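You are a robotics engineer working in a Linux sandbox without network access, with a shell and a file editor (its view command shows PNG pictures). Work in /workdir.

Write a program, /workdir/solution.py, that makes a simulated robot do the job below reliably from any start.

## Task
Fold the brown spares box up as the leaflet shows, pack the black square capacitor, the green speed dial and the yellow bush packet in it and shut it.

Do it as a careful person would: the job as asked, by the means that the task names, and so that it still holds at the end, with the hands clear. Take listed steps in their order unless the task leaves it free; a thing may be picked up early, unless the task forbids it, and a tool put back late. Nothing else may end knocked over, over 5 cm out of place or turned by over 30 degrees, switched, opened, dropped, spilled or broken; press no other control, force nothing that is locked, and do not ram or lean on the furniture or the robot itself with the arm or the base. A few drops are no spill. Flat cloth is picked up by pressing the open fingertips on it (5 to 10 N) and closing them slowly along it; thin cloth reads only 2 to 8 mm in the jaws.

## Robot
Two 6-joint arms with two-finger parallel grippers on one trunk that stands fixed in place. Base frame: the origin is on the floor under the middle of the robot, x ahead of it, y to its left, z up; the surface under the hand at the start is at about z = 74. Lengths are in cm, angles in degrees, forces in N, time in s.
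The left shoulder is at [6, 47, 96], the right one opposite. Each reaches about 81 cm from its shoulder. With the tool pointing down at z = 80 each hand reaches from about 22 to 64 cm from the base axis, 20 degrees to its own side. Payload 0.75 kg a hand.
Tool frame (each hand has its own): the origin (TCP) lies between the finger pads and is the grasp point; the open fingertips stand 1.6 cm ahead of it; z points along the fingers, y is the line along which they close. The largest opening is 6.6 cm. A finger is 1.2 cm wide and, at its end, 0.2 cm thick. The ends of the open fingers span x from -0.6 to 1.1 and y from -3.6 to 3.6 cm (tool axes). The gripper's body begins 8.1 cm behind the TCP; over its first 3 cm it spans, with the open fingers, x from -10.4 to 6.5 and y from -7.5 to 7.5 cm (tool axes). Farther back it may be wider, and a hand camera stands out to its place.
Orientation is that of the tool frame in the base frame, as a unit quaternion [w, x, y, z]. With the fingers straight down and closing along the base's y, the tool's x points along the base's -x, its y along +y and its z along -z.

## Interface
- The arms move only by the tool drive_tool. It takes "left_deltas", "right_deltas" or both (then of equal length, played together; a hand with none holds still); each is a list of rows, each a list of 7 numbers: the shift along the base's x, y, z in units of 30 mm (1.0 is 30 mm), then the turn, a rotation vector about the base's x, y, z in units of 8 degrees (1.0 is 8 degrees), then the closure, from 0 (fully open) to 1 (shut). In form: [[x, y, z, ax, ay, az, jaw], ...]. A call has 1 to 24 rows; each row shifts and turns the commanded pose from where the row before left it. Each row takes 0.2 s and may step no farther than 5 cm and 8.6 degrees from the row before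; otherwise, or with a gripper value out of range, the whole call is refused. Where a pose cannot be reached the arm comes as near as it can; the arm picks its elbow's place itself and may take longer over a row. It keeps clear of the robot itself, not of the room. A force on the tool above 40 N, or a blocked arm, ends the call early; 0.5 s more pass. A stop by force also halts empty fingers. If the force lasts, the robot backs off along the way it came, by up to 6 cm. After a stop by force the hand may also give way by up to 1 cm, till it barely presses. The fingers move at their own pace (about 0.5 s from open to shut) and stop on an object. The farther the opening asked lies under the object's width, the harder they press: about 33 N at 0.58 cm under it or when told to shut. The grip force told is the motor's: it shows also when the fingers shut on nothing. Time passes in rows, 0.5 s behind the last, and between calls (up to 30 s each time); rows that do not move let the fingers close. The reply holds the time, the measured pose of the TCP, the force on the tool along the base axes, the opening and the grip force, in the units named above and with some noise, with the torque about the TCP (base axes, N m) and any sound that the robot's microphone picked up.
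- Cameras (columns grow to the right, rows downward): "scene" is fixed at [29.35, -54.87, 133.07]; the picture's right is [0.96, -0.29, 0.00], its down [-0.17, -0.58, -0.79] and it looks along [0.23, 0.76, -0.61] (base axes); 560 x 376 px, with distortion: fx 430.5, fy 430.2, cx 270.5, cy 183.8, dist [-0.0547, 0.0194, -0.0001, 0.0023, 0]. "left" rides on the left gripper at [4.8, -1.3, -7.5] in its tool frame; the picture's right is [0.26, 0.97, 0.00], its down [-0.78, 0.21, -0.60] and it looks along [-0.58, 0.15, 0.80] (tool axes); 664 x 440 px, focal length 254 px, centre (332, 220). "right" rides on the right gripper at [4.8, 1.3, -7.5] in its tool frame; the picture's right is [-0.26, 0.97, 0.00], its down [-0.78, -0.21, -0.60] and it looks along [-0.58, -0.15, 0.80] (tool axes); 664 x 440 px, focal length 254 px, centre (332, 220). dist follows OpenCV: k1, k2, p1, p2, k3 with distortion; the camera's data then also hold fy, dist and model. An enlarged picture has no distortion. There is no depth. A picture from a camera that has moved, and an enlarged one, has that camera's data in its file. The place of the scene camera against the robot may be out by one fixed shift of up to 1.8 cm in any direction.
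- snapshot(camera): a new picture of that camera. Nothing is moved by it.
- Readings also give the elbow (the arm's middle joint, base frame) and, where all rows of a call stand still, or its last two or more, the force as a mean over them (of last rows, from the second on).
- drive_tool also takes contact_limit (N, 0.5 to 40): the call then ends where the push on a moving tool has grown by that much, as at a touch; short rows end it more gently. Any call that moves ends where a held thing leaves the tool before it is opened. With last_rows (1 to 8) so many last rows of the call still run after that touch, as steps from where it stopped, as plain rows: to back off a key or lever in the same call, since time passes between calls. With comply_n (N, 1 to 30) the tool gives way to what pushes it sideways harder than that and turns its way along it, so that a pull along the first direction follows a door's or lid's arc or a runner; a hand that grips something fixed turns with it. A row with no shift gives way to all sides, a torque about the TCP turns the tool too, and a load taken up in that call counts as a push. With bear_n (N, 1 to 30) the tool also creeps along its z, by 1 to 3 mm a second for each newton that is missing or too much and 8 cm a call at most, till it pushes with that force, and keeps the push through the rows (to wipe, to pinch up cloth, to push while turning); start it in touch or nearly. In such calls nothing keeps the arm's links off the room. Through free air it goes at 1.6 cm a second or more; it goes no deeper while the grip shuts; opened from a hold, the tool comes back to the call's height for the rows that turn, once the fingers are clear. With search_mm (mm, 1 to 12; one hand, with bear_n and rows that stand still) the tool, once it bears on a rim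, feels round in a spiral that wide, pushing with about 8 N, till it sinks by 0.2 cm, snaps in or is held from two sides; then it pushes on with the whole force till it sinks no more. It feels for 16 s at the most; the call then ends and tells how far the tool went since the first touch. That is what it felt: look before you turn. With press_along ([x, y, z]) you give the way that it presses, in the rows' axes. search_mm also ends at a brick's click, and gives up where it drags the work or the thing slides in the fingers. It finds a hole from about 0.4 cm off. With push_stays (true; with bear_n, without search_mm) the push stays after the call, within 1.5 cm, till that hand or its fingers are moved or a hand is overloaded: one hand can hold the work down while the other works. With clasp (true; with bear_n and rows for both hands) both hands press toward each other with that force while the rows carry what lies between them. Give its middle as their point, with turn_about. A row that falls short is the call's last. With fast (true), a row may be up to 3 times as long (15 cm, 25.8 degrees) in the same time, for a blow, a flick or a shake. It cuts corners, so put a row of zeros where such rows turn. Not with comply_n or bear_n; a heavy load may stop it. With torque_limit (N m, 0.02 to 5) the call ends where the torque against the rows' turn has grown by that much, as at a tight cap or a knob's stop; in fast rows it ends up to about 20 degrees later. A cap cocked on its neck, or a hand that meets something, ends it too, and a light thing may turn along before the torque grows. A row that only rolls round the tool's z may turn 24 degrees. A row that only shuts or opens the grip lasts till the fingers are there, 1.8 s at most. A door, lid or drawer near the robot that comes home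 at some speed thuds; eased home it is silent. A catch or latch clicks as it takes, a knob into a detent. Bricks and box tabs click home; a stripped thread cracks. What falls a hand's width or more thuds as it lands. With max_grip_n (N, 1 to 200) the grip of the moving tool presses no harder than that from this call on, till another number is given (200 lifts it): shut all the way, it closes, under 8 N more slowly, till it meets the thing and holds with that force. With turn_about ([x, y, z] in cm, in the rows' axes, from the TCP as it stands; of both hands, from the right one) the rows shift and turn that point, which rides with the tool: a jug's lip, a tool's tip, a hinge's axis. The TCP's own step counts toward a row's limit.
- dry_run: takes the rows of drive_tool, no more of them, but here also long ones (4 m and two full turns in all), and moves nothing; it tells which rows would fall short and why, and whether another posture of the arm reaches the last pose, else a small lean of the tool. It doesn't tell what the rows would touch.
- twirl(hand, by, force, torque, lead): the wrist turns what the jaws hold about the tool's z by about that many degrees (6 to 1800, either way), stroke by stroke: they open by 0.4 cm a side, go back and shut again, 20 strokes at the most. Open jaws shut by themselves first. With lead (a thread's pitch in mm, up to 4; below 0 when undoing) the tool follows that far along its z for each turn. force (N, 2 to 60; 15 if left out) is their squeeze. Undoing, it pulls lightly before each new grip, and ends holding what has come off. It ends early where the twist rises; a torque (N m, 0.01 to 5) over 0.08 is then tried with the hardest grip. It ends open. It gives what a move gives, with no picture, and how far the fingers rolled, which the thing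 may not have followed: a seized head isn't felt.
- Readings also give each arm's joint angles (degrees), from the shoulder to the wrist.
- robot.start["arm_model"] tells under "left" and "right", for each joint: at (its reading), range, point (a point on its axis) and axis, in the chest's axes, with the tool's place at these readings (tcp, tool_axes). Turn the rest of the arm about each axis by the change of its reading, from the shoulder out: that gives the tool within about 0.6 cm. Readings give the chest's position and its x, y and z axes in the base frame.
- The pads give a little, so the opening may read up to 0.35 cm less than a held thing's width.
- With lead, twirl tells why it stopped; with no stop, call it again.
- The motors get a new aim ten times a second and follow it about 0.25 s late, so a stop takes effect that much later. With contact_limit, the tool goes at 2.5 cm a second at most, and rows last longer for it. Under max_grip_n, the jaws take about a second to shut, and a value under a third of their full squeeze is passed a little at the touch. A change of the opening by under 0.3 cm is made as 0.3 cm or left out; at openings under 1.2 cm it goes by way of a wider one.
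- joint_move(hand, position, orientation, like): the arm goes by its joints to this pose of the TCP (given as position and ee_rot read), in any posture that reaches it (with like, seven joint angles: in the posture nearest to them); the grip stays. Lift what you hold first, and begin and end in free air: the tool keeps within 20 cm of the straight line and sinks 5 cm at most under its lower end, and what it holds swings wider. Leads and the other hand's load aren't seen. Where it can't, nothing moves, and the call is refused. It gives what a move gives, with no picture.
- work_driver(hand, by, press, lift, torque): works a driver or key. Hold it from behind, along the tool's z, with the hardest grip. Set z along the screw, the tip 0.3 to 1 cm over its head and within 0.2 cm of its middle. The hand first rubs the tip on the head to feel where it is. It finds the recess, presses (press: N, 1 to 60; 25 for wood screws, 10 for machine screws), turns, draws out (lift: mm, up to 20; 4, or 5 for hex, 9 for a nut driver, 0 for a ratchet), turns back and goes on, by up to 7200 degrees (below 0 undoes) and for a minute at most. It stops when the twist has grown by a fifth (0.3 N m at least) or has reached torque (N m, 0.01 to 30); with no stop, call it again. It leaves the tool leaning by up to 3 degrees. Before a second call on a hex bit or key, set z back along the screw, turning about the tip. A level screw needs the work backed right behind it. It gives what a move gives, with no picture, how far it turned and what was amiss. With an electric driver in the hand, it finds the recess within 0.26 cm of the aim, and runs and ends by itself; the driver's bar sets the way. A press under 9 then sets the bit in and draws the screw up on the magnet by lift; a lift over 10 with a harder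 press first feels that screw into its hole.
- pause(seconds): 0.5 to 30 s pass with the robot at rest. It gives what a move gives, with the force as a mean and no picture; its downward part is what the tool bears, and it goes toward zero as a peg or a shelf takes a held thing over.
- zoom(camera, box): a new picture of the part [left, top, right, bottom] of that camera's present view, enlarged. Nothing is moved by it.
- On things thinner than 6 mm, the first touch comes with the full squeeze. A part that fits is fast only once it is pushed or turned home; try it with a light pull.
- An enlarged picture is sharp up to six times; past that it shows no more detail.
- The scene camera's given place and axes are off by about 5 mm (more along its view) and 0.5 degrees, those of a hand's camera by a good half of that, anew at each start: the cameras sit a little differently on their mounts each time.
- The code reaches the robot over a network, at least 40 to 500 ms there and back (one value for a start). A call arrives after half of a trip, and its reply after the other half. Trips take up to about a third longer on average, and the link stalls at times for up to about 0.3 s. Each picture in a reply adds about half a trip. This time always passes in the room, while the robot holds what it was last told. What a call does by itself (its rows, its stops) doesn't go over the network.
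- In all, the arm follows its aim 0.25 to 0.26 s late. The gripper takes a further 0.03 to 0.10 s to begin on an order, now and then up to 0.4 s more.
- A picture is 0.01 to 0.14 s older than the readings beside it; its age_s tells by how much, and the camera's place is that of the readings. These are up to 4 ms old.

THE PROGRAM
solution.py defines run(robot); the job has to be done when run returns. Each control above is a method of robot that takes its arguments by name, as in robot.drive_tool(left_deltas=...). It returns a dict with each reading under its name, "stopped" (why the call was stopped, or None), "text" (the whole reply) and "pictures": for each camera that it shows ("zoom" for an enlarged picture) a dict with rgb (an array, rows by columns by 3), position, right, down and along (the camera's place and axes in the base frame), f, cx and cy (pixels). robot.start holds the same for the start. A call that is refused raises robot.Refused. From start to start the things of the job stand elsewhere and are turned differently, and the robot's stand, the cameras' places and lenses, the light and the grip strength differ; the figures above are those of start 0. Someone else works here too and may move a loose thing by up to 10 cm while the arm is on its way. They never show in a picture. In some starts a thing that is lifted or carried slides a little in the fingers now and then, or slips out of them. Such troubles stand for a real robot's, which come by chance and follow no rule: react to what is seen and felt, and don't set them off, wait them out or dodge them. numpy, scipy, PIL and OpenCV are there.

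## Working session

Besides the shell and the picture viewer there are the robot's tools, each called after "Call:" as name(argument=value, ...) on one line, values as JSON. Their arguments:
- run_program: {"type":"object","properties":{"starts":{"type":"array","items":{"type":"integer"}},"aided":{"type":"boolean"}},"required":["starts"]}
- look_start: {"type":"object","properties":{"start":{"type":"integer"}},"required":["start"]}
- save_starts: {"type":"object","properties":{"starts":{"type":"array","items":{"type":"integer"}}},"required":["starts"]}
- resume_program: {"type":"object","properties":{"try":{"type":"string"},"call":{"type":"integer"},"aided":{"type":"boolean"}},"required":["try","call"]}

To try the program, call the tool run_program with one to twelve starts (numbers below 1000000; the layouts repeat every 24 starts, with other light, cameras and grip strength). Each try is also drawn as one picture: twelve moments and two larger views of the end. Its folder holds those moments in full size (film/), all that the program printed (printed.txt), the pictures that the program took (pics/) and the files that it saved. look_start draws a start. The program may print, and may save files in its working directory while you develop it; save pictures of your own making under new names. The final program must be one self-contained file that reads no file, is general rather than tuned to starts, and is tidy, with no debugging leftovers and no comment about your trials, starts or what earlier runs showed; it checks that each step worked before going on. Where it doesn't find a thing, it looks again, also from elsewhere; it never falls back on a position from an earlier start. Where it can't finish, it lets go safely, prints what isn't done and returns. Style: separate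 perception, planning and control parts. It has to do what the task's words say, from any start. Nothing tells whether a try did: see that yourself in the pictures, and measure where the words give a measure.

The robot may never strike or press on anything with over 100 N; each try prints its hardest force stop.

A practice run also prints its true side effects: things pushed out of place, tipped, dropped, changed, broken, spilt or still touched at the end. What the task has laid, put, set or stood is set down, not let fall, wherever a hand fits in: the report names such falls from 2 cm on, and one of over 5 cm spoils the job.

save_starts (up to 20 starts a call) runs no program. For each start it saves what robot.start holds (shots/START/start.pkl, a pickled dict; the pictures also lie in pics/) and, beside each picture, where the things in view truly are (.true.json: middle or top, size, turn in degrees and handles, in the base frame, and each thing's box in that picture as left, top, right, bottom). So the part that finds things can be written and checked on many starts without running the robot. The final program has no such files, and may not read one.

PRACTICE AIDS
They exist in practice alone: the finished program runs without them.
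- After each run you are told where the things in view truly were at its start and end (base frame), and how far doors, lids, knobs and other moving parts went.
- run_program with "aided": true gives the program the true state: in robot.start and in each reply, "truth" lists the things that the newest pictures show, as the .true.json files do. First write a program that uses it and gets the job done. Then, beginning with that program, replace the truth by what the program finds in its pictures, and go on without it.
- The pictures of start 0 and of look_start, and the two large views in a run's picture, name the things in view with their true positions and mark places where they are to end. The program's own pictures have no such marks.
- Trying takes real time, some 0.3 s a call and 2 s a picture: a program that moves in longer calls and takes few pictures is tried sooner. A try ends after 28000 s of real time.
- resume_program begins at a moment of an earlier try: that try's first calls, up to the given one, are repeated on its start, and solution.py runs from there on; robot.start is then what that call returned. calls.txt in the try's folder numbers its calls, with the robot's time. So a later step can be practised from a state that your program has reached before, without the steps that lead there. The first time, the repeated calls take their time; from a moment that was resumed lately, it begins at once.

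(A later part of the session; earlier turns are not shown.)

```bash
cd /workdir/dev; cat geom.py ctl.py
```

```text
from dataclasses import dataclass, replace
import numpy as np
from scipy.spatial.transform import Rotation


class Trouble(Exception):
    """A step could not be carried out."""


# ---------------------------------------------------------------- geometry

X, Y, UP = np.eye(3)
ZERO = np.zeros(3)
TABLE_Z = 74.0


def vec(*values):
    return np.array(values, float)


def unit(v):
    return np.asarray(v, float) / np.linalg.norm(v)


def rotation(rotvec):
    return Rotation.from_rotvec(rotvec).as_matrix()


def rotvec(matrix):
    return Rotation.from_matrix(matrix).as_rotvec()


def turn(axis, degrees):
    return rotation(unit(axis) * np.radians(degrees))


def frame(z, y):
    """The axes whose z is given and whose y is as near as can be to the given one."""
    z = unit(z)
    y = unit(np.asarray(y, float) - z * (z @ y))
    return np.column_stack([np.cross(y, z), y, z])


def sind(degrees):
    return np.sin(np.radians(degrees))


def cosd(degrees):
    return np.cos(np.radians(degrees))


def wrap(degrees):
    return (degrees + 180) % 360 - 180


# ---------------------------------------------------------------- the box
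# Box frame: origin on the table under the middle of the base, y toward the lid, z up.

CARD = 0.3
HALF = 8.15
WALL = 5.3
EAR_Y = 7.82
WING_X = 7.7
FLAP_Y = 28.76


def _strip(x0, y0, x1, y1):
    return [(-x0, y0), (x0, y0), (x1, y1), (-x1, y1)]


def _panels():
    """name: (parent, a point of its crease, the crease's axis, outline when flat)"""
    inner = [(7.84, -14.14), (7.5, -18.95), (6.2, -18.95), (6.1, -19.25), (3.0, -19.25), (2.9, -18.95)]
    panels = {
        'base': (None, (0, 0), X, _strip(HALF, -HALF, HALF, HALF)),
        'front': ('base', (0, -HALF), -X, _strip(8.28, -HALF, 8.28, -13.47)),
        'top': ('front', (0, -13.47), -X, _strip(7.84, -13.47, 7.84, -14.14)),
        'inner': ('top', (0, -14.14), -X, inner + [(-x, y) for x, y in inner[::-1]]),
        'back': ('base', (0, HALF), X, _strip(HALF, HALF, HALF, 13.46)),
        'lid': ('back', (0, 13.46), X, _strip(WING_X, 13.46, WING_X, FLAP_Y)),
        'flap': ('lid', (0, FLAP_Y), X, _strip(7.2, FLAP_Y, 6.05, 33.25)),
    }
    ear = [(8.44, EAR_Y), (13.21, EAR_Y), (13.21, 11.6), (12.2, 13.7), (8.44, 13.7)]
    wing = [(7.7, 14.2), (8.45, 14.3), (9.35, 14.8), (10.3, 15.85), (11.05, 17.15), (12.1, 18.95),
            (12.15, 26.4), (7.7, 27.95)]
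    for end, s in (('near', -1), ('far', 1)):
        side = [(s * HALF, -EAR_Y), (s * 13.4, -EAR_Y), (s * 13.4, EAR_Y), (s * HALF, EAR_Y)]
        panels[end + ' side'] = ('base', (s * HALF, 0), -s * Y, side)
        panels[end + ' front ear'] = (end + ' side', (0, -EAR_Y), -X, [(s * x, -y) for x, y in ear])
        panels[end + ' back ear'] = (end + ' side', (0, EAR_Y), X, [(s * x, y) for x, y in ear])
        panels[end + ' wing'] = ('lid', (s * WING_X, 0), -s * Y, [(s * x, y) for x, y in wing])
    return panels


PANELS = _panels()
CREASES = list(PANELS)[1:]


def panel_poses(angles):
    """For each panel the turn and shift that take it from the flat blank to where these creases put it."""
    poses = {}
    for name, (parent, point, axis, _) in PANELS.items():
        if parent is None:
            poses[name] = (np.eye(3), ZERO)
            continue
        pivot = vec(*point, CARD / 2)
        own = turn(axis, angles.get(name, 0.0))
        R, t = poses[parent]
        poses[name] = (R @ own, R @ (pivot - own @ pivot) + t)
    return poses


class Box:
    """Where the box lies and how far each crease is folded."""

    def __init__(self, x, y, yaw, angles=None):
        self.origin, self.yaw, self.axes = vec(x, y, TABLE_Z), yaw, turn(UP, yaw)
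        self.angles = dict.fromkeys(CREASES, 0.0) | (angles or {})

    def at(self, x, y, z=0.0):
        return self.origin + self.axes @ vec(x, y, z)

    def local(self, point):
        return self.axes.T @ (point - self.origin)

    def folded(self, angles):
        return Box(*self.origin[:2], self.yaw, self.angles | angles)

    def shifted(self, shift):
        return Box(*(self.origin + shift)[:2], self.yaw, self.angles)

    def rims(self, without=()):
        """Points along the edges of all that stands up from the table."""
        points = [vec(0, 0, -50)[None]]
        for name, (R, t) in panel_poses(self.angles).items():
            corners = np.array([R @ vec(x, y, CARD / 2) + t for x, y in PANELS[name][3]])
            if name not in without and corners[:, 2].max() > 1.0:
                points += [np.linspace(a, b, int(np.linalg.norm(b - a)) + 2)
                           for a, b in zip(corners, np.roll(corners, -1, 0))]
        return np.vstack(points) @ self.axes.T + self.origin


@dataclass
class Item:
    """A thing to pack: its measures, the squeeze that it bears, its place in the box, and where it was seen."""
    name: str
    size: tuple
    round: bool
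    squeeze: float
    slot: tuple
    place: np.ndarray = None
    yaw: float = 0.0

    def corners(self):
        length, width, height = self.size
        ring = [(cosd(a), sind(a)) for a in range(0, 360, 30)] if self.round else [(1, 1), (1, -1), (-1, -1), (-1, 1)]
        local = [(x * length / 2, y * width / 2, z) for x, y in ring for z in (0, height)]
        return np.array(local) @ turn(UP, self.yaw).T + self.place


ITEMS = (Item('black square capacitor', (5.6, 3.0, 1.9), False, 12, (-3.2, 2.8)),
         Item('green speed dial', (4.0, 4.0, 1.9), True, 12, (0.0, -2.4)),
         Item('yellow bush packet', (5.0, 3.2, 1.8), False, 6, (3.2, 2.8)))


# ---------------------------------------------------------------- the arms

SHOULDER = {'left': vec(6, 47, 96), 'right': vec(6, -47, 96)}
JOINT_SIGN = {'left': vec(-1, 1, 1, -1, 1, -1), 'right': np.ones(6)}
JOINT_LOW = vec(-175, -104, 2, -175, -105, -175)
JOINT_HIGH = vec(175, 70, 178, 175, 126, 175)
UPPER_ARM, FOREARM, HAND = vec(6, 0, 30), 30.0, 20.0
OTHER = {'left': 'right', 'right': 'left'}
CAMERA = {'left': vec(4.8, -1.3, -7.5), 'right': vec(4.8, 1.3, -7.5)}
OPEN = 6.6


@dataclass
class Step:
    """Where the working fingertip is to go; what is left out stays as it is."""
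    point: np.ndarray = None
    axes: np.ndarray = None
    width: float = None
    push: np.ndarray = None
    rows: int = 1


def fingertip(finger, width):
    """The tip of one pad (finger 1 or -1), or the point between the two (0), in the tool frame."""
    return vec(0.25, finger * width / 2, 1.6)


def gripper_balls(side, width):
    """The gripper, but for its fingertips, as balls (x, y, z, radius) in the tool frame."""
    balls = [(0.1, s * (width / 2 + 0.7 * r), z, r) for s in (1, -1) for z, r in ((-4, 1.2), (-7, 1.8))]
    balls += [(-0.3, y, -9.8, 2.2) for y in (-5.5, -2.75, 0, 2.75, 5.5)]
    balls += [(0, 0, z, 3.5) for z in (-13, -16.5, -20)]
    balls += [(-8, 0, -11.7, 2.9), (-4.5, 0, -12.5, 2.3), (4.8, CAMERA[side][1], -8.3, 2.0)]
    return np.array(balls)


def finger_balls(width):
    return np.array([(0.25 + a * x, s * (width / 2 + r), z, r) for s in (1, -1) for a in (1, -1)
                     for x, z, r in ((0.4, 1.1, 0.3), (0.9, -0.6, 0.5), (1.3, -2.4, 0.8), (1.6, -4.0, 1.1))])


def _about_z(a):
    c, s = np.cos(a), np.sin(a)
    return np.array([[c, -s, 0], [s, c, 0], [0, 0, 1]])


def _about_y(a):
    c, s = np.cos(a), np.sin(a)
    return np.array([[c, 0, s], [0, 1, 0], [-s, 0, c]])


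def chain(side, joints):
    """Tool position and axes, and the axis and a point of each joint."""
    q = np.radians(joints) * JOINT_SIGN[side]
    shoulder = SHOULDER[side]
    R1 = _about_z(q[0])
    R2 = R1 @ _about_y(q[1])
    R3 = R2 @ _about_y(q[2])
    R4 = R3 @ _about_z(q[3])
    R5 = R4 @ _about_y(q[4])
    R6 = R5 @ _about_z(q[5])
    elbow = shoulder + R2 @ UPPER_ARM
    wrist = elbow + R3[:, 2] * FOREARM
    axes = np.array([UP, R1[:, 1], R1[:, 1], R3[:, 2], R4[:, 1], R5[:, 2]]) * JOINT_SIGN[side][:, None]
    return wrist + R6[:, 2] * HAND, R6, axes, np.array([shoulder, shoulder, elbow, wrist, wrist, wrist])


def forward(side, joints):
    return chain(side, joints)[:2]


def jacobian(side, joints, point=ZERO):
    p, R, axes, pivots = chain(side, joints)
    return np.vstack([np.cross(axes, p + R @ point - pivots).T, axes.T])


def inverse(side, p, R):
    """Joint angles for a tool pose, elbow up; None where it is out of reach."""
    w = p - R[:, 2] * HAND - SHOULDER[side]
    upper, offset = np.linalg.norm(UPPER_ARM), np.arctan2(UPPER_ARM[0], UPPER_ARM[2])
    c = (w @ w - upper ** 2 - FOREARM ** 2) / (2 * upper * FOREARM)
    if abs(c) > 1:
        return None
    bend, waist = np.arccos(c), np.arctan2(w[1], w[0])
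    lift = np.arctan2(np.hypot(w[0], w[1]), w[2]) - np.arctan2(FOREARM * np.sin(bend), upper + FOREARM * c)
    M = (_about_z(waist) @ _about_y(lift + bend)).T @ R
    q = [waist, lift - offset, bend + offset, np.arctan2(M[1, 2], M[0, 2]), np.arccos(np.clip(M[2, 2], -1, 1)),
         np.arctan2(M[2, 1], -M[2, 0])]
    return np.degrees(q) * JOINT_SIGN[side]
import re
from dataclasses import dataclass, replace
from geom import *

# ---------------------------------------------------------------- control

JOINT_PLAY = vec(0.15, 0.6, 0.4, 0.12, 0.2, 0.12)      # degrees by which friction holds each joint back
JOINT_STIFFNESS = vec(70, 265, 280, 25, 100, 20)       # N m per radian


class Arm:
    """One soft arm. Its command leads the pose aimed at by the joints' play and by the push that is wanted."""

    def __init__(self, side, reply):
        self.side = side
        self.finger = 0
        self.error = np.zeros(6)       # by how many degrees each joint is truly beyond its reading
        self.read(reply)
        self.width = min(OPEN, self.opening)
        self.restart()

    def read(self, reply):
        side = self.side
        w, x, y, z = reply[side + '_ee_rot']
        position, axes = vec(*reply[side + '_position']), Rotation.from_quat([x, y, z, w]).as_matrix()
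        self.force = vec(*reply[side + '_wrist_force'])
        self.opening = reply[side + '_width']
        q = np.delete(vec(*reply[side + '_joint angles']), 2)
        weights = vec(1, 1, 1, 5, 5, 5)
        for _ in range(2):
            p, R = forward(side, q)
            J = jacobian(side, q) * weights[:, None]
            rest = np.r_[position - p, rotvec(axes @ R.T)] * weights
            q = q + np.degrees(np.linalg.solve(J.T @ J + 0.5 * np.eye(6), J.T @ rest))
        self.joints = q + self.error

    def correct(self, change):
        """Takes in that the joints are this much farther from their readings."""
        self.error, self.joints = self.error + change, self.joints + change
        self.aim, self.command = self.aim + change, self.command + change

    @property
    def axes(self):
        return forward(self.side, self.joints)[1]

    @property
    def offset(self):
        return fingertip(self.finger, self.width)

    @property
    def tip(self):
        p, R = forward(self.side, self.joints)
        return p + R @ self.offset

    @property
    def target(self):
        p, R = forward(self.side, self.aim)
        return p + R @ self.offset

    def restart(self):
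        """After a stop the robot's command is the measured pose."""
        self.aim, self.command = self.joints.copy(), self.joints.copy()
        self.lead, self.travel, self.push = np.zeros(6), np.zeros(6), ZERO

    def resync(self):
        """In free air the command is the measured pose plus the play of each joint's last way."""
        lead = np.clip(self.command - self.joints, -JOINT_PLAY, JOINT_PLAY)
        self.lead = np.where(np.abs(self.travel) > 0.6, np.sign(self.travel) * JOINT_PLAY, lead)
        self.aim, self.command, self.push = self.joints.copy(), self.joints + self.lead, ZERO

    def row(self, shift=ZERO, spin=ZERO):
        return [*map(float, shift / 3), *map(float, spin / 8), float(np.clip(1 - self.width / OPEN, 0, 1))]

    def rows_to_joints(self, q):
        change = q - self.aim
        self.lead = np.clip(self.lead + 25 * change, -JOINT_PLAY, JOINT_PLAY)
        self.travel = np.where(self.travel * change > 0, self.travel + change, change)
        torque = jacobian(self.side, q, self.offset)[:3].T @ self.push / 100
        p0, R0 = forward(self.side, self.command - self.error)
        self.aim, self.command = q, q + self.lead + np.degrees(torque / JOINT_STIFFNESS)
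        p1, R1 = forward(self.side, self.command - self.error)
        shift, spin = p1 - p0, np.degrees(rotvec(R1 @ R0.T))
        count = int(max(1, np.ceil(np.linalg.norm(shift) / 4.9), np.ceil(np.linalg.norm(spin) / 8.5)))
        return [self.row(shift / count, spin / count)] * count

    def rows_along(self, steps, pace=1.0):
        """Rows that take the working tip through these steps in straight lines, at most pace cm a row."""
        rows, before = [], dict(vars(self))
        self.travel = np.zeros(6)
        for step in steps:
            p0, R0, width0, push0 = self.target, forward(self.side, self.aim)[1], self.width, self.push
            p1 = p0 if step.point is None else step.point
            spin = ZERO if step.axes is None else rotvec(step.axes @ R0.T)
            width1 = width0 if step.width is None else step.width
            push1 = push0 if step.push is None else step.push
            count = int(max(step.rows, np.ceil(np.linalg.norm(p1 - p0) / pace), np.ceil(np.linalg.norm(spin) / 0.12)))
            for share in np.arange(1, count + 1) / count:
                self.width, self.push = width0 + (width1 - width0) * share, push0 + (push1 - push0) * share
                axes = rotation(spin * share) @ R0
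                q = inverse(self.side, p0 + (p1 - p0) * share - axes @ self.offset, axes)
                if q is None or np.abs(q - self.aim).max() > 60:
                    vars(self).update(before)
                    raise Trouble(f'the {self.side} hand cannot reach {np.round(p1, 1)}')
                rows += self.rows_to_joints(q)
        return rows

    def rows_relaxing(self, leaving):
        """Rows that take the strain off a tip in contact, but for that along the way by which it will leave."""
        lag, axes = self.tip - self.target, forward(self.side, self.aim)[1]
        q = inverse(self.side, self.tip - leaving * (lag @ leaving) - axes @ self.offset, axes)
        self.aim, self.push = self.aim if q is None else q, ZERO
        return self.rows_to_joints(self.aim) + [self.row()]

    def rows_swinging(self, goal, count):
        """Rows that go by the joints, so that no wrist joint runs into its stop."""
        start = self.aim
        self.travel, self.push = np.zeros(6), ZERO
        return [row for share in np.arange(1, count + 1) / count for row in self.rows_to_joints(start + (goal - start) * share)]

    def swing_length(self, goal):
        poses = [forward(self.side, q) for q in np.linspace(self.aim, goal, 9)]
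        return int(8 * max(max(np.linalg.norm(b[0] - a[0]) / 4.0, np.linalg.norm(rotvec(b[1] @ a[1].T)) / 0.135)
                           for a, b in zip(poses, poses[1:]))) + 2


class Hands:
    """Drives the two arms."""

    def __init__(self, robot):
        self.robot = robot
        self.reply = robot.start
        self.clicks = 0
        self.arms = {side: Arm(side, robot.start) for side in SHOULDER}

    def note(self, reply):
        self.reply = reply
        self.clicks += sum(line.count('click') for line in reply['text'].splitlines() if 'heard' in line)
        for arm in self.arms.values():
            arm.read(reply)

    def wait(self, seconds):
        if seconds:
            self.note(self.robot.pause(seconds=seconds))

    def play(self, rows, **options):
        """Plays the rows of one or both arms."""
        count = max(map(len, rows.values()))
        rows = {arm: own + [arm.row()] * (count - len(own)) for arm, own in rows.items()}
        for first in range(0, count, 24):
            deltas = {arm.side + '_deltas': own[first:first + 24] for arm, own in rows.items()}
            try:
                self.note(self.robot.drive_tool(**deltas, **options))
                stopped = self.reply['stopped']
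                if any(float(cm) > 1.5 or float(degrees) > 8 for cm, degrees in
                       re.findall(r'short by ([\d.]+) cm and ([\d.]+) degrees', self.reply['text'])):
                    stopped = 'an arm fell short of its goal'
            except self.robot.Refused as refusal:
                stopped = str(refusal)
            if stopped:
                for arm in rows:
                    arm.restart()
                if 'held thing' in stopped:
                    return
                raise Trouble(stopped)

    def move(self, arm, *steps, pace=2.5, **options):
        self.play({arm: arm.rows_along(steps, pace)}, **options)

    def follow(self, arm, steps, pace):
        """Goes through the steps one by one, and makes up for the height by which friction leaves the tip off."""
        bias = 0.0
        for step in steps:
            self.move(arm, replace(step, point=step.point + UP * bias), pace=pace)
            bias = np.clip(bias + 0.8 * (step.point[2] - arm.tip[2]), -1.5, 1.5)

    def settle(self, points, tolerance=0.35):
        """In free air: goes on toward each arm's point till the readings say that it is there."""
        for _ in range(3):
            self.play({arm: arm.rows_along([Step(point, push=ZERO)], 2.5) for arm, point in points.items()})
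            for arm in points:
                arm.resync()
            points = {arm: point for arm, point in points.items() if np.linalg.norm(arm.tip - point) > tolerance}
            if not points:
                break

    def swing(self, goals):
        """In free air: takes the arms by their joints to these angles, in step with each other."""
        count = max(arm.swing_length(q) for arm, q in goals.items())
        self.play({arm: arm.rows_swinging(q, count) for arm, q in goals.items()})
        for arm in goals:
            arm.resync()

    def bear(self, steps, newtons, along=-UP, **options):
        """Goes through each arm's steps while the robot itself keeps the tools pressing."""
        self.play({arm: arm.rows_along(own) for arm, own in steps.items()},
                  bear_n=float(newtons), press_along=list(map(float, along)), **options)

    def land(self, arms, newtons=3):
        """Lets the fingertips sink from just above a surface till they rest there."""
        sinking = arms
        for count in range(5):
            before = {arm: arm.tip[2] for arm in sinking}
            self.bear({arm: [Step(rows=5)] for arm in sinking}, newtons)
            sinking = [arm for arm in sinking if before[arm] - arm.tip[2] > 0.1]
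            if not sinking:
                break
        for arm in arms:
            arm.aim, arm.command = arm.joints.copy(), arm.joints + arm.lead

    def load(self, arms, newtons):
        """Builds up a downward push by stages, since how much of it arrives depends on the posture."""
        for _ in range(3):
            steps = {arm: Step(push=arm.push - UP * 0.4 * (newtons - arm.force[2]), rows=2) for arm in arms if arm.force[2] < newtons - 4}
            if steps:
                self.play({arm: arm.rows_along([step]) for arm, step in steps.items()})

    def press(self, arm, newtons, brace=ZERO):
        """Presses down with a tip that has landed, and keeps pressing."""
        self.load([arm], newtons)
        self.bear({arm: [Step(push=arm.push + brace, rows=6)]}, newtons, push_stays=True)

    def back_off(self, shifts):
        """Leaves contacts in which the robot has shifted the command, and finds the command again."""
        before = {arm: arm.joints for arm in shifts}
        self.play({arm: arm.rows_relaxing(unit(shift)) + arm.rows_along([Step(arm.target + shift)], 1.5)
                   for arm, shift in shifts.items()})
        for arm in shifts:
            arm.travel, arm.command = arm.joints - before[arm], arm.joints + arm.lead
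            arm.resync()
```

```bash
cd /workdir/dev; cat plan.py
```

```text
from itertools import product
from scipy.spatial.distance import cdist
from geom import *

# ---------------------------------------------------------------- planning

PLATFORM_X, PLATFORM_Z = 19.5, 85.0      # the robot's own body, with the room that it wants
CLEAR_Z = TABLE_Z + 9                    # fingertips travel at least this high
WORK_Y = (-24, 50)                       # the stretch of the table that is free
LEAST_EASE = 0.2
SKEWS = (12, -12, 24, -24)
WALLS = ('front', 'top', 'inner')


def lean(tilt, heading, roll=0.0):
    """Tool axes with the fingers tilted from the vertical toward a heading."""
    out = vec(cosd(heading), sind(heading), 0)
    return frame(out * sind(tilt) - UP * cosd(tilt), np.cross(UP, out)) @ turn(UP, roll)


def pad_axes(inward, tilt, skew, finger, twist=0.0):
    """Tool axes with that finger's pad facing inward, and upward by tilt.

    The tool leans sideways by skew; twist brings the lower corner of the fingertip to the fore."""
    across = np.cross(UP, inward)
    normal = inward * cosd(tilt) + UP * sind(tilt) + across * np.sign(skew) * np.tan(np.radians(twist))
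    down = inward * sind(tilt) - UP * cosd(tilt)
    return frame(down * cosd(skew) + across * sind(skew), -finger * normal)


def bearing_of(side, point):
    reach = point - SHOULDER[side]
    return np.degrees(np.arctan2(reach[1], reach[0]))


def signs(name):
    """On which side of the box (far: 1) and at which end (back: 1) a panel is."""
    return (1 if 'far' in name else -1), (-1 if 'front' in name else 1)


def placed(balls, position, axes):
    return np.c_[balls[:, :3] @ axes.T + position, balls[:, 3]]


def arm_balls(side, q, width):
    position, axes, _, pivots = chain(side, q)
    forearm = np.c_[np.linspace(pivots[3], pivots[2], 7)[1:], np.full(6, 3.2)]
    return np.vstack([placed(gripper_balls(side, width), position, axes), forearm])


def gap(balls, others):
    return (cdist(balls[:, :3], others[:, :3]) - balls[:, 3:] - others[:, 3]).min()


def gap_to_points(balls, points):
    return (cdist(balls[:, :3], points).min(1) - balls[:, 3]).min()


def gap_to_platform(balls):
    return (np.linalg.norm(np.maximum(balls[:, [0, 2]] - (PLATFORM_X, PLATFORM_Z), 0), axis=1) - balls[:, 3]).min()


def height_of(balls):
    """How high the balls stay over the table, and over whatever may stand beside the stretch that the box needs."""
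    beside = np.maximum(WORK_Y[0] - balls[:, 1], balls[:, 1] - WORK_Y[1])
    height, clutter = balls[:, 2] - TABLE_Z, np.where(balls[:, 1] > 0, 8.5, 5.0)
    return (np.minimum(height, np.hypot(np.minimum(beside, 0), np.maximum(height - clutter, 0))) - balls[:, 3]).min()


class Stance:
    """One way to take a fingertip through some steps, and how much room the arm has on it.

    It begins at a ready point above the first step. ease is the scarcest margin, as a share of what is wanted."""

    def __init__(self, side, finger, steps, rims, ready=None):
        self.side, self.finger, self.steps, self.axes = side, finger, steps, steps[0].axes
        first = steps[0].point
        self.ready = replace(steps[0], point=vec(*first[:2], max(CLEAR_Z, first[2] + 3.5)) if ready is None else ready)
        self.ease, margins, balls, postures = -np.inf, [], [], []
        for step in [self.ready] + steps[:-1:max(1, len(steps) // 4)] + steps[-1:]:
            position = step.point - step.axes @ fingertip(finger, step.width)
            q = inverse(side, position, step.axes)
            if q is None or postures and np.abs(q - postures[-1]).max() > 120:
                return
            stretch = np.linalg.norm(position - step.axes[:, 2] * HAND - SHOULDER[side])
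            margins += [(60.3 - stretch) / 2.5, (JOINT_HIGH[1] - q[1]) / 8, (JOINT_HIGH[4] - q[4]) / 10,
                        (175 - np.abs(q[[2, 3, 5]]).max()) / 15, (q[4] - 5) / 12]
            postures.append(q)
            balls.append(arm_balls(side, q, step.width))
        self.start, self.balls = postures[0], np.vstack(balls)
        self.ease = min(*margins, gap_to_platform(self.balls) + 0.5, height_of(self.balls) / 2.5, gap_to_points(self.balls, rims) / 2)

    def follow_box(self, old, new):
        """Carries the steps along with a box that has shifted."""
        spin = new.axes @ old.axes.T
        self.steps = [replace(step, point=new.at(*old.local(step.point)), axes=spin @ step.axes) for step in self.steps]


def best(stances):
    """The stance with most room; earlier ones win where there is plenty."""
    stance = max(stances, key=lambda s: min(s.ease, 1.2))
    if stance.ease < LEAST_EASE:
        raise Trouble('no arm can get at it there')
    return stance


def rate_pairs(firsts, seconds):
    usable = [[s for s in stances if s.ease > 0] for stances in (firsts, seconds)]
    top = (0.0, None, None)
    for a, b in product(*usable):
        if min(a.ease, b.ease, 1.3) > top[0]:
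            top = max(top, (min(a.ease, b.ease, (gap(a.balls, b.balls) - 1.5) / 3, 1.3), a, b), key=lambda pair: pair[0])
    return top


def best_pair(firsts, seconds):
    """The two stances, one for each arm, that leave most room."""
    ease, first, second = rate_pairs(firsts, seconds)
    if ease < LEAST_EASE:
        raise Trouble('the arms cannot get at it there')
    return first, second


def resting(side):
    s = 1 if side == 'left' else -1
    point = vec(33, s * 30, 99)
    return Stance(side, 0, [Step(point, lean(10, -s * 30), OPEN)], ZERO[None], ready=point)


HOME = {side: resting(side).start for side in SHOULDER}


def plan_route(now, goals, widths, rims):
    """Joint angles through which the arms swing to their goals, clear of each other and of all on the table."""
    def room(state):
        balls = {side: np.vstack([arm_balls(side, q, widths[side]), placed(finger_balls(widths[side]), *forward(side, q))])
                 for side, q in state.items()}
        moving = np.vstack([balls[side] for side in goals])
        return min(gap(*balls.values()) - 4, height_of(moving) - 6, gap_to_points(moving, rims) - 2, gap_to_platform(moving) - 0.5)

    def raised(state):
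        poses = {side: forward(side, state[side]) for side in goals}
        higher = {side: inverse(side, p + UP * np.clip(98 - p[2], 0, 10), R) for side, (p, R) in poses.items()}
        return state | {side: q for side, q in higher.items() if q is not None and np.abs(q - state[side]).max() < 60}

    mix = lambda left, right: {'left': left['left'], 'right': right['right']}
    end, home = now | goals, now | {side: HOME[side] for side in goals}
    wanted, rated = min(0, room(now), room(end)) - 0.3, []
    for a, b in ((now, end), (raised(now), raised(end))):
        for between in ([], [mix(b, a)], [mix(a, b)], [mix(home, a), mix(home, b)], [mix(a, home), mix(b, home)],
                        [home, mix(home, b)], [home, mix(b, home)]):
            states = [now, a, *between, b, end]
            legs = [(p, q) for p, q in zip(states, states[1:]) if any(np.abs(p[s] - q[s]).max() > 0.05 for s in goals)]
            least = min((room({s: p[s] + (q[s] - p[s]) * share for s in p}) for p, q in legs
                         for share in np.linspace(0.05, 1, 14)), default=0.0)
            rated.append((least, [{side: q[side] for side in goals} for _, q in legs]))
            if least >= wanted:
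                return rated[-1][1]
    least, route = max(rated, key=lambda pair: pair[0])
    if least < wanted - 2.5:
        raise Trouble('there is no clear way for the arms')
    return route


def viewing(side, target, tilt, heading, distance, across, rims):
    """A stance in which the camera has the target in the part of its picture that the fingers leave clear."""
    sight = lean(tilt, heading)[:, 2]
    axes = frame(sight, across) @ turn(Y, 13) @ turn(UP, 15 if side == 'left' else -15)
    point = target - sight * distance + axes @ (fingertip(0, OPEN) - CAMERA[side])
    return Stance(side, 0, [Step(point, axes, OPEN)], rims, ready=point)


def plan_look(box, focus=(0, 4), distance=38):
    """Two views of the box, one from each side."""
    target, rims = box.at(*focus, 2), box.rims()
    views = {'left': product((25, 33, 42), (-90, -70, -50, -30)), 'right': product((28, 36, 44), (55, 35, 75, 15))}
    return best_pair(*[[viewing(side, target, *view, distance, box.axes @ Y, rims) for view in own] for side, own in views.items()])


def plan_peek(box, fold, holder):
    """A slanting view of a lifted panel for the working hand, while the other holds on."""
    target, s = fold.point(box, fold.pry_at, 0) + box.axes @ fold.inward * 4, 1 if fold.worker == 'right' else -1
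    views = [viewing(fold.worker, target, tilt, box.yaw + s * heading, 33, box.axes @ Y, box.rims())
             for heading, tilt in product((45, 60, 30, 75), (40, 33, 48))]
    return best_pair(views, [holder])[0]


def plan_calibration(box):
    """Pairs of views of the flat blank with the wrists turned in many ways."""
    rims, pairs = box.rims(), []
    for tilt, aside, roll, distance in ((12, 0, 60, 24), (40, 25, 120, 30), (42, -30, 20, 26), (20, -20, -60, 30), (38, 20, -120, 24)):
        options = []
        for side, y, s in (('left', 17, 1), ('right', -7, -1)):
            target = box.at(0, y)
            headings = [bearing_of(side, target) + s * (aside + more) for more in (0, -25, 25)]
            options.append([viewing(side, target, tilt + more, heading, distance, lean(0, heading, s * roll)[:, 1], rims)
                            for more, heading in product((0, 8, 16, 24), headings)])
        ease, *pair = rate_pairs(*options)
        if ease > 0.3:
            pairs.append(pair)
    return pairs


def pressing_stances(side, points, rims, tilts=(15, 23, 30, 37, 45)):
    """Ways to press with the shut fingers on these points."""
    heading = bearing_of(side, points[0])
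    return [Stance(side, 0, [Step(p, lean(tilt, heading + aside, roll), 0.0) for p in points], rims)
            for tilt, aside, roll in product(tilts, (0, -20, 20, -40, 40), (0, -45, 45, -90, 90, -140, 140))]


def holders(side, box, spots, rims=None):
    rims = box.rims() if rims is None else rims
    return [stance for spot in spots for stance in pressing_stances(side, [box.at(*spot, CARD)], rims)]


def plan_drag(box, goal):
    """Both hands press on the blank and slide it."""
    rims = np.vstack([box.rims(), goal.rims()])
    front = (-2, -5) if box.angles['inner'] > 5 else (-11.5, -5)
    spots = {'right': product((0, 4), front), 'left': product((0, 4), (19, 15))}
    options = [[stance for spot in own for stance in
                pressing_stances(side, [box.at(*spot, CARD), goal.at(*spot, CARD)], rims, (15, 23, 30, 37))]
               for side, own in spots.items()]
    return best_pair(*options)


@dataclass
class Fold:
    """A panel that is lifted off the table and folded over. Places are in the box frame."""
    name: str
    inward: np.ndarray
    width: float
    pry_at: tuple
    crease_at: tuple
    hold_at: tuple
    worker: str
    tilts: tuple

    def point(self, box, at, angle):
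        """Where the pad's tip is when it holds the panel at this angle."""
        hinge, inward = box.at(*at, CARD / 2), box.axes @ self.inward
        out = -inward * cosd(angle) + UP * sind(angle)
        if angle <= 90:
            return hinge + out * self.width - UP * min(1.3, self.width * sind(angle)) - inward * 0.15
        return hinge + out * (self.width - 1.3) + (-inward * sind(angle) - UP * cosd(angle)) * 0.25


FOLDS = {fold.name: fold for fold in (
    Fold('far side', -X, 5.25, (HALF, -2), (HALF, 5), ((-5, -5), (-5, -2), (-3, -3)), 'left', (12,)),
    Fold('near side', X, 5.25, (-HALF, -2), (-HALF, 5), ((5, -5), (5, -2), (5, 0), (3, -3)), 'left', (10,)),
    Fold('inner', Y, 5.15, (0, -13.8), (0, -13.8), ((0, 4), (0, 2)), 'right', (20,)),
    Fold('far wing', -X, 4.42, (WING_X, 20.5), (WING_X, 24), ((-5.5, 16.5), (-5.5, 19)), 'left', (12,)),
    Fold('near wing', X, 4.42, (-WING_X, 20.5), (-WING_X, 23), ((2, 16.5), (4, 18), (4, 20.5)), 'left', (10, 20)),
    Fold('flap', -Y, 4.49, (-1, FLAP_Y), (1, FLAP_Y), ((-3, 16.5), (0, 16.5)), 'left', (25,)),
)}


def plan_fold(box, fold, limit):
    inward = box.axes @ fold.inward
    path = [fold.point(box, fold.pry_at, 0) - inward * 1.2, fold.point(box, fold.pry_at, 70),
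            fold.point(box, fold.crease_at, 30) - inward * 1.5, fold.point(box, fold.crease_at, limit)]
    rims = box.rims([name for name in PANELS if fold.name in (name, PANELS[name][0])])
    workers = [Stance(fold.worker, finger, [Step(p, pad_axes(inward, tilt, skew, finger, 15), OPEN) for p in path], rims)
               for tilt, skew, finger in product(fold.tilts, SKEWS, (1, -1))]
    return best_pair(workers, holders(OTHER[fold.worker], box, fold.hold_at))


def ear_point(box, name, angle, lever=4.4):
    """Where a fingertip is when it holds the ear at this angle from outside."""
    s, e = signs(name)
    wall = box.angles[PANELS[name][0]]
    hinge = vec(s * (HALF + 1.6 * cosd(wall)), e * EAR_Y, 1.7)
    flat, inward = Y * e, vec(-s * sind(wall), 0, cosd(wall))
    along, outside = flat * cosd(angle) + inward * sind(angle), flat * sind(angle) - inward * cosd(angle)
    x, y, _ = hinge + along * lever + outside * (0.15 + 0.7 * abs(sind(angle)))
    return box.at(x, y, np.interp(angle, (10, 60, 150), (3.3, 2.3, 1.7)))


def plan_ear(box, name):
    s, e = signs(name)
    side = 'left' if e > 0 else 'right'
    rims, inward = box.rims([name]), -s * box.axes @ X
    path = [ear_point(box, name, min(box.angles[name] - 40, 20), 5.5), ear_point(box, name, 90), ear_point(box, name, 130)]
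    workers = [Stance(side, finger, [Step(p, pad_axes(inward, 10, skew * s * e, finger), width)
                                     for p, width in zip(path, (OPEN, 3.5, 3.5))], rims)
               for skew, finger in product((20, 28, 12), (1, -1))]
    return best_pair(workers, holders(OTHER[side], box, [(-s * x, -e * y) for x, y in ((2, 3), (2, 11), (4, -3))], rims))


def plan_nudge(box, name, angle):
    """The shut fingers lean a standing side wall over to this angle."""
    s, _ = signs(name)
    outside = 1 if angle > box.angles[name] else -1
    inward, rims = -s * box.axes @ X, box.rims([name, name.replace('side', 'back ear')])
    spot = lambda a, off: box.at(s * (HALF + WALL * cosd(a) + outside * off), 4.5, 4.2)
    path = [spot(box.angles[name], 2.2), spot(angle, 0.5)]
    workers = [Stance('left', 0, [Step(p, pad_axes(inward, 8, skew * s, finger), 0.0) for p in path], rims)
               for skew, finger in product((20, 28, 12, 36), (1, -1))]
    return best_pair(workers, holders('right', box, [(-s * x, y) for x, y in ((2, -3), (2, 0), (4, 3))]))


def plan_pull(box):
    """The right hand stands the inner wall up, pinches it and draws the front wall up by it."""
    rims, inward, fold = box.rims(WALLS), box.axes @ Y, FOLDS['inner']
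    along = lambda a: vec(0, -cosd(a), sind(a))

    def pinch(front, tilt):
        crease = vec(0, -HALF, CARD / 2) + WALL * along(front) + 0.67 * along((front + 90 - tilt) / 2)
        return box.at(*(crease + np.interp(front, (0, 25), (3.0, 2.1)) * along(90 - tilt)))

    workers = []
    for skew, finger in product((0, *SKEWS), (1, -1)):
        axes = lambda tilt: pad_axes(inward, tilt, skew, finger)
        steps = [Step(fold.point(box, (0, -14.1), box.angles['inner']) - inward * 1.8, axes(15), OPEN)]
        steps += [Step(pinch(front, tilt), axes(tilt), 0.0) for front, tilt in zip(np.linspace(0, 84, 9), np.linspace(15, 2, 9))]
        workers.append(Stance('right', finger, steps, rims))
    return best_pair(workers, holders('left', box, ((0, -2), (0, 0)), rims))


# The leading fingertip's way over the front wall: y from the wall's foot, z, the tool's tilt, the opening.
ROLL = ((-8.5, 7.5, 30, 0), (-5.2, 8.3, 30, 0), (-3.2, 9.0, 30, 0), (-1.2, 9.3, 30, 2), (0.6, 9.0, 30, 4), (1.7, 8.3, 30, 5.5),
        (2.2, 7.6, 28, 5.5), (2.5, 6.9, 26, 5.3), (2.8, 6.0, 23, 5.0), (3.0, 5.0, 19, 4.6), (3.2, 4.0, 14, 4.2),
        (3.2, 3.0, 9, 3.9), (3.0, 2.0, 4, 3.6), (2.7, 1.4, 0, 3.2))


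def plan_roll(box):
    """The right hand rolls the inner wall over and clamps it; the left holds the base and then presses on the rim."""
    rims, inward = box.rims(WALLS), box.axes @ Y
    holding, pressers = holders('left', box, ((0, 2), (0, 4)), rims), []
    for tilt, aside, x, roll in product((66, 62), (0, 15, -15, 30), (4.5, -4.5, 6, -6), (0, 90, -90)):
        axes, point = lean(tilt, box.yaw - 90 + aside, roll), box.at(x, -HALF - 0.8, 6.0)
        pressers.append(Stance('left', 0, [Step(point, axes, 0.0)], rims, ready=point - axes[:, 2] * 6 + UP * 4))
    plans = []
    for x, skew, finger in product((0, -2, 2, -4, 4), (0, *SKEWS), (1, -1)):
        steps = [Step(box.at(x, y - HALF, z), pad_axes(inward, tilt, skew, -finger), width) for y, z, tilt, width in ROLL]
        worker = Stance('right', finger, steps, rims)
        if worker.ease > 0:
            point = box.at(x, 0.8 - HALF, 1.5)
            clamp = Stance('right', finger, [Step(point, steps[-1].axes, 1.5)], rims, ready=point)
            (a, _, holder), (b, _, presser) = rate_pairs([worker], holding), rate_pairs([clamp], pressers)
            plans.append((min(a, b), worker, holder, presser))
    ease, *plan = max(plans, key=lambda plan: plan[0], default=[0])
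    if ease < LEAST_EASE:
        raise Trouble('the arms cannot get at the front wall there')
    return plan


def plan_carry(box, goal):
    """The right hand takes the finished tray by its front wall."""
    rims = box.rims((*WALLS, 'near front ear', 'far front ear'))
    return best(Stance('right', 0, [Step(b.at(0, -7.8, 2.2), pad_axes(b.axes @ Y, 0, skew, finger), 3.5) for b in (box, goal)], rims)
                for skew, finger in product((0, *SKEWS), (1, -1)))


def plan_item_look(box, target):
    """Two views of a spot on the table, both from the robot's side."""
    rims = box.rims()
    return best_pair(*[[viewing(side, target + Y * s * 5, tilt, -s * heading, distance, Y, rims)
                        for distance, tilt, heading in product((36, 42), (25, 35, 45), (30, 50, 10))]
                       for side, s in (('left', 1), ('right', -1))])


def plan_pack(box, item, others):
    """How to take the item, and how to set it down in its slot. Its pads stay upright throughout."""
    rims = box.rims()
    obstacles = np.vstack([rims] + [other.corners() for other in others])

    def stance(side, spot, tilt, heading, roll, width, lift):
        axes = lean(tilt, heading, roll)
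        point = spot + axes[:, 2] * vec(0.9, 0.9, 0) + UP * (0.45 + 0.6 * sind(tilt) + lift)
        made = Stance(side, 0, [Step(point, axes, width)], rims, ready=vec(*point[:2], CLEAR_Z + 0.5 + lift))
        fingers = placed(finger_balls(width), point - axes @ fingertip(0, width), axes)
        made.ease = min(made.ease, gap_to_points(fingers, obstacles) / 0.6)
        return made

    options = []
    for side, tilt, roll in product(SHOULDER, (0, 12, 22, 32, 40, 47, 54), (0, 180)):
        radial = bearing_of(side, item.place)
        if item.round:
            grips = [(radial + aside, item.size[0], 0.0) for aside in range(-90, 91, 30)]
        else:
            grips = [(item.yaw + 90 * k + off, item.size[1 - k % 2], abs(off) / 50 + 0.45 * (k % 2))
                     for k in range(4) for off in (0, 12, -12, 24, -24)]
        for heading, width, cost in grips:
            take = stance(side, item.place, tilt, heading, roll, min(OPEN, width + 2.8), 0.0)
            if take.ease > 0:
                options.append((min(take.ease, 1) - cost - tilt / 120, take, tilt, roll, width))
    for _, take, tilt, roll, width in sorted(options, key=lambda option: -option[0])[:8]:
        slot = box.at(*item.slot, CARD)
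        puts = [stance(take.side, slot, tilt - less, bearing_of(take.side, slot) + aside, roll, width + 1.0, 1.5 * sind(less))
                for less, aside in product((0, 10, 20, 30), (0, 25, -25, 50, -50, 80, -80)) if less <= tilt + 10]
        put = max(puts, key=lambda s: min(s.ease, 0.8))
        if put.ease > 0.1:
            return take, put
    raise Trouble(f'no hand can get at the {item.name}')


def lid_edge(box, angle, radius=20.6):
    """A point on the back wall and lid, swung up together about the back wall's foot."""
    return box.at(0, HALF + radius * cosd(angle), CARD / 2 + radius * sind(angle))


def plan_lid_hold(box):
    """The right fingers lie across the near side wall, out of the lid's way."""
    rims = box.rims()
    return best(Stance('right', 0, [Step(box.at(-6.9, -3.7, 5.5), lean(tilt, box.yaw + heading, roll), 0.0)], rims)
                for tilt, heading, roll in product((55, 60), (45, 30), (180, 0)))


def plan_lid_lift(box):
    """The left hand pinches the flap and draws lid and back wall up by it."""
    inward, rims = box.axes @ Y, box.rims(['flap'])
    tilts = {a: np.interp(a, (0, 60), (box.angles['flap'] - 90, 30)) for a in range(0, 61, 10)}
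    grip = lambda a: lid_edge(box, a, 20.6 + min(a, 10) * 0.04) + (UP * cosd(tilts[a]) - inward * sind(tilts[a])) * 1.5
    return best(Stance('left', 0, [Step(grip(a), pad_axes(inward, tilt, skew, finger), 4.0) for a, tilt in tilts.items()], rims)
                for skew, finger in product((0, *SKEWS), (1, -1)))


def lid_face(box, angle, radius=11.7):
    """Where a fingertip pushes on the outside of the lid while the back wall stands upright."""
    return box.at(0, HALF - radius * sind(angle) + 0.5 * cosd(angle), 5.47 + radius * cosd(angle) + 0.5 * sind(angle))


def plan_lid_sweep(box):
    """The left fingers get under the lid's end, stand the back wall up, and push the lid over."""
    inward, rims = box.axes @ Y, box.rims(PANELS)
    under = lambda a: lid_edge(box, a, 20.5) - (inward * cosd(64) + UP * sind(64)) * np.interp(a, (22, 70), (4.5, 3.5)) + inward * 0.6
    path = [under(22) + inward * 4] + [under(a) for a in range(22, 71, 12)]
    path += [lid_edge(box, 77, 12), lid_edge(box, 88, 9), lid_face(box, 10, 6), lid_face(box, 22, 9)]
    path += [lid_face(box, a) for a in (35, 47, 58, 68, 76, 84, 90)]
    tilts = [48] * 11 + [46, 43, 40, 38, 36, 35]
    return best(Stance('left', 0, [Step(p, lean(tilt, box.yaw - 90 + aside, roll), 0.0) for p, tilt in zip(path, tilts)],
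                       rims, ready=path[0] + UP * 9 + inward * 3) for aside, roll in product((0, 15, 30), (180, 0)))


def plan_tuck(box):
    """The right fingers push the flap in over the front wall."""
    rims = box.rims(PANELS)
    return best(Stance('right', 0, [Step(box.at(0, y, 7.8), lean(tilt, box.yaw + heading, roll), 0.0)
                                    for y in (-13, -9.5, -8.5, -7.5, -6.8, -6.2)], rims, ready=box.at(0, -15, 12))
                for tilt, heading, roll in product((45, 40, 35), (75, 60, 45), (180, 0)))
```

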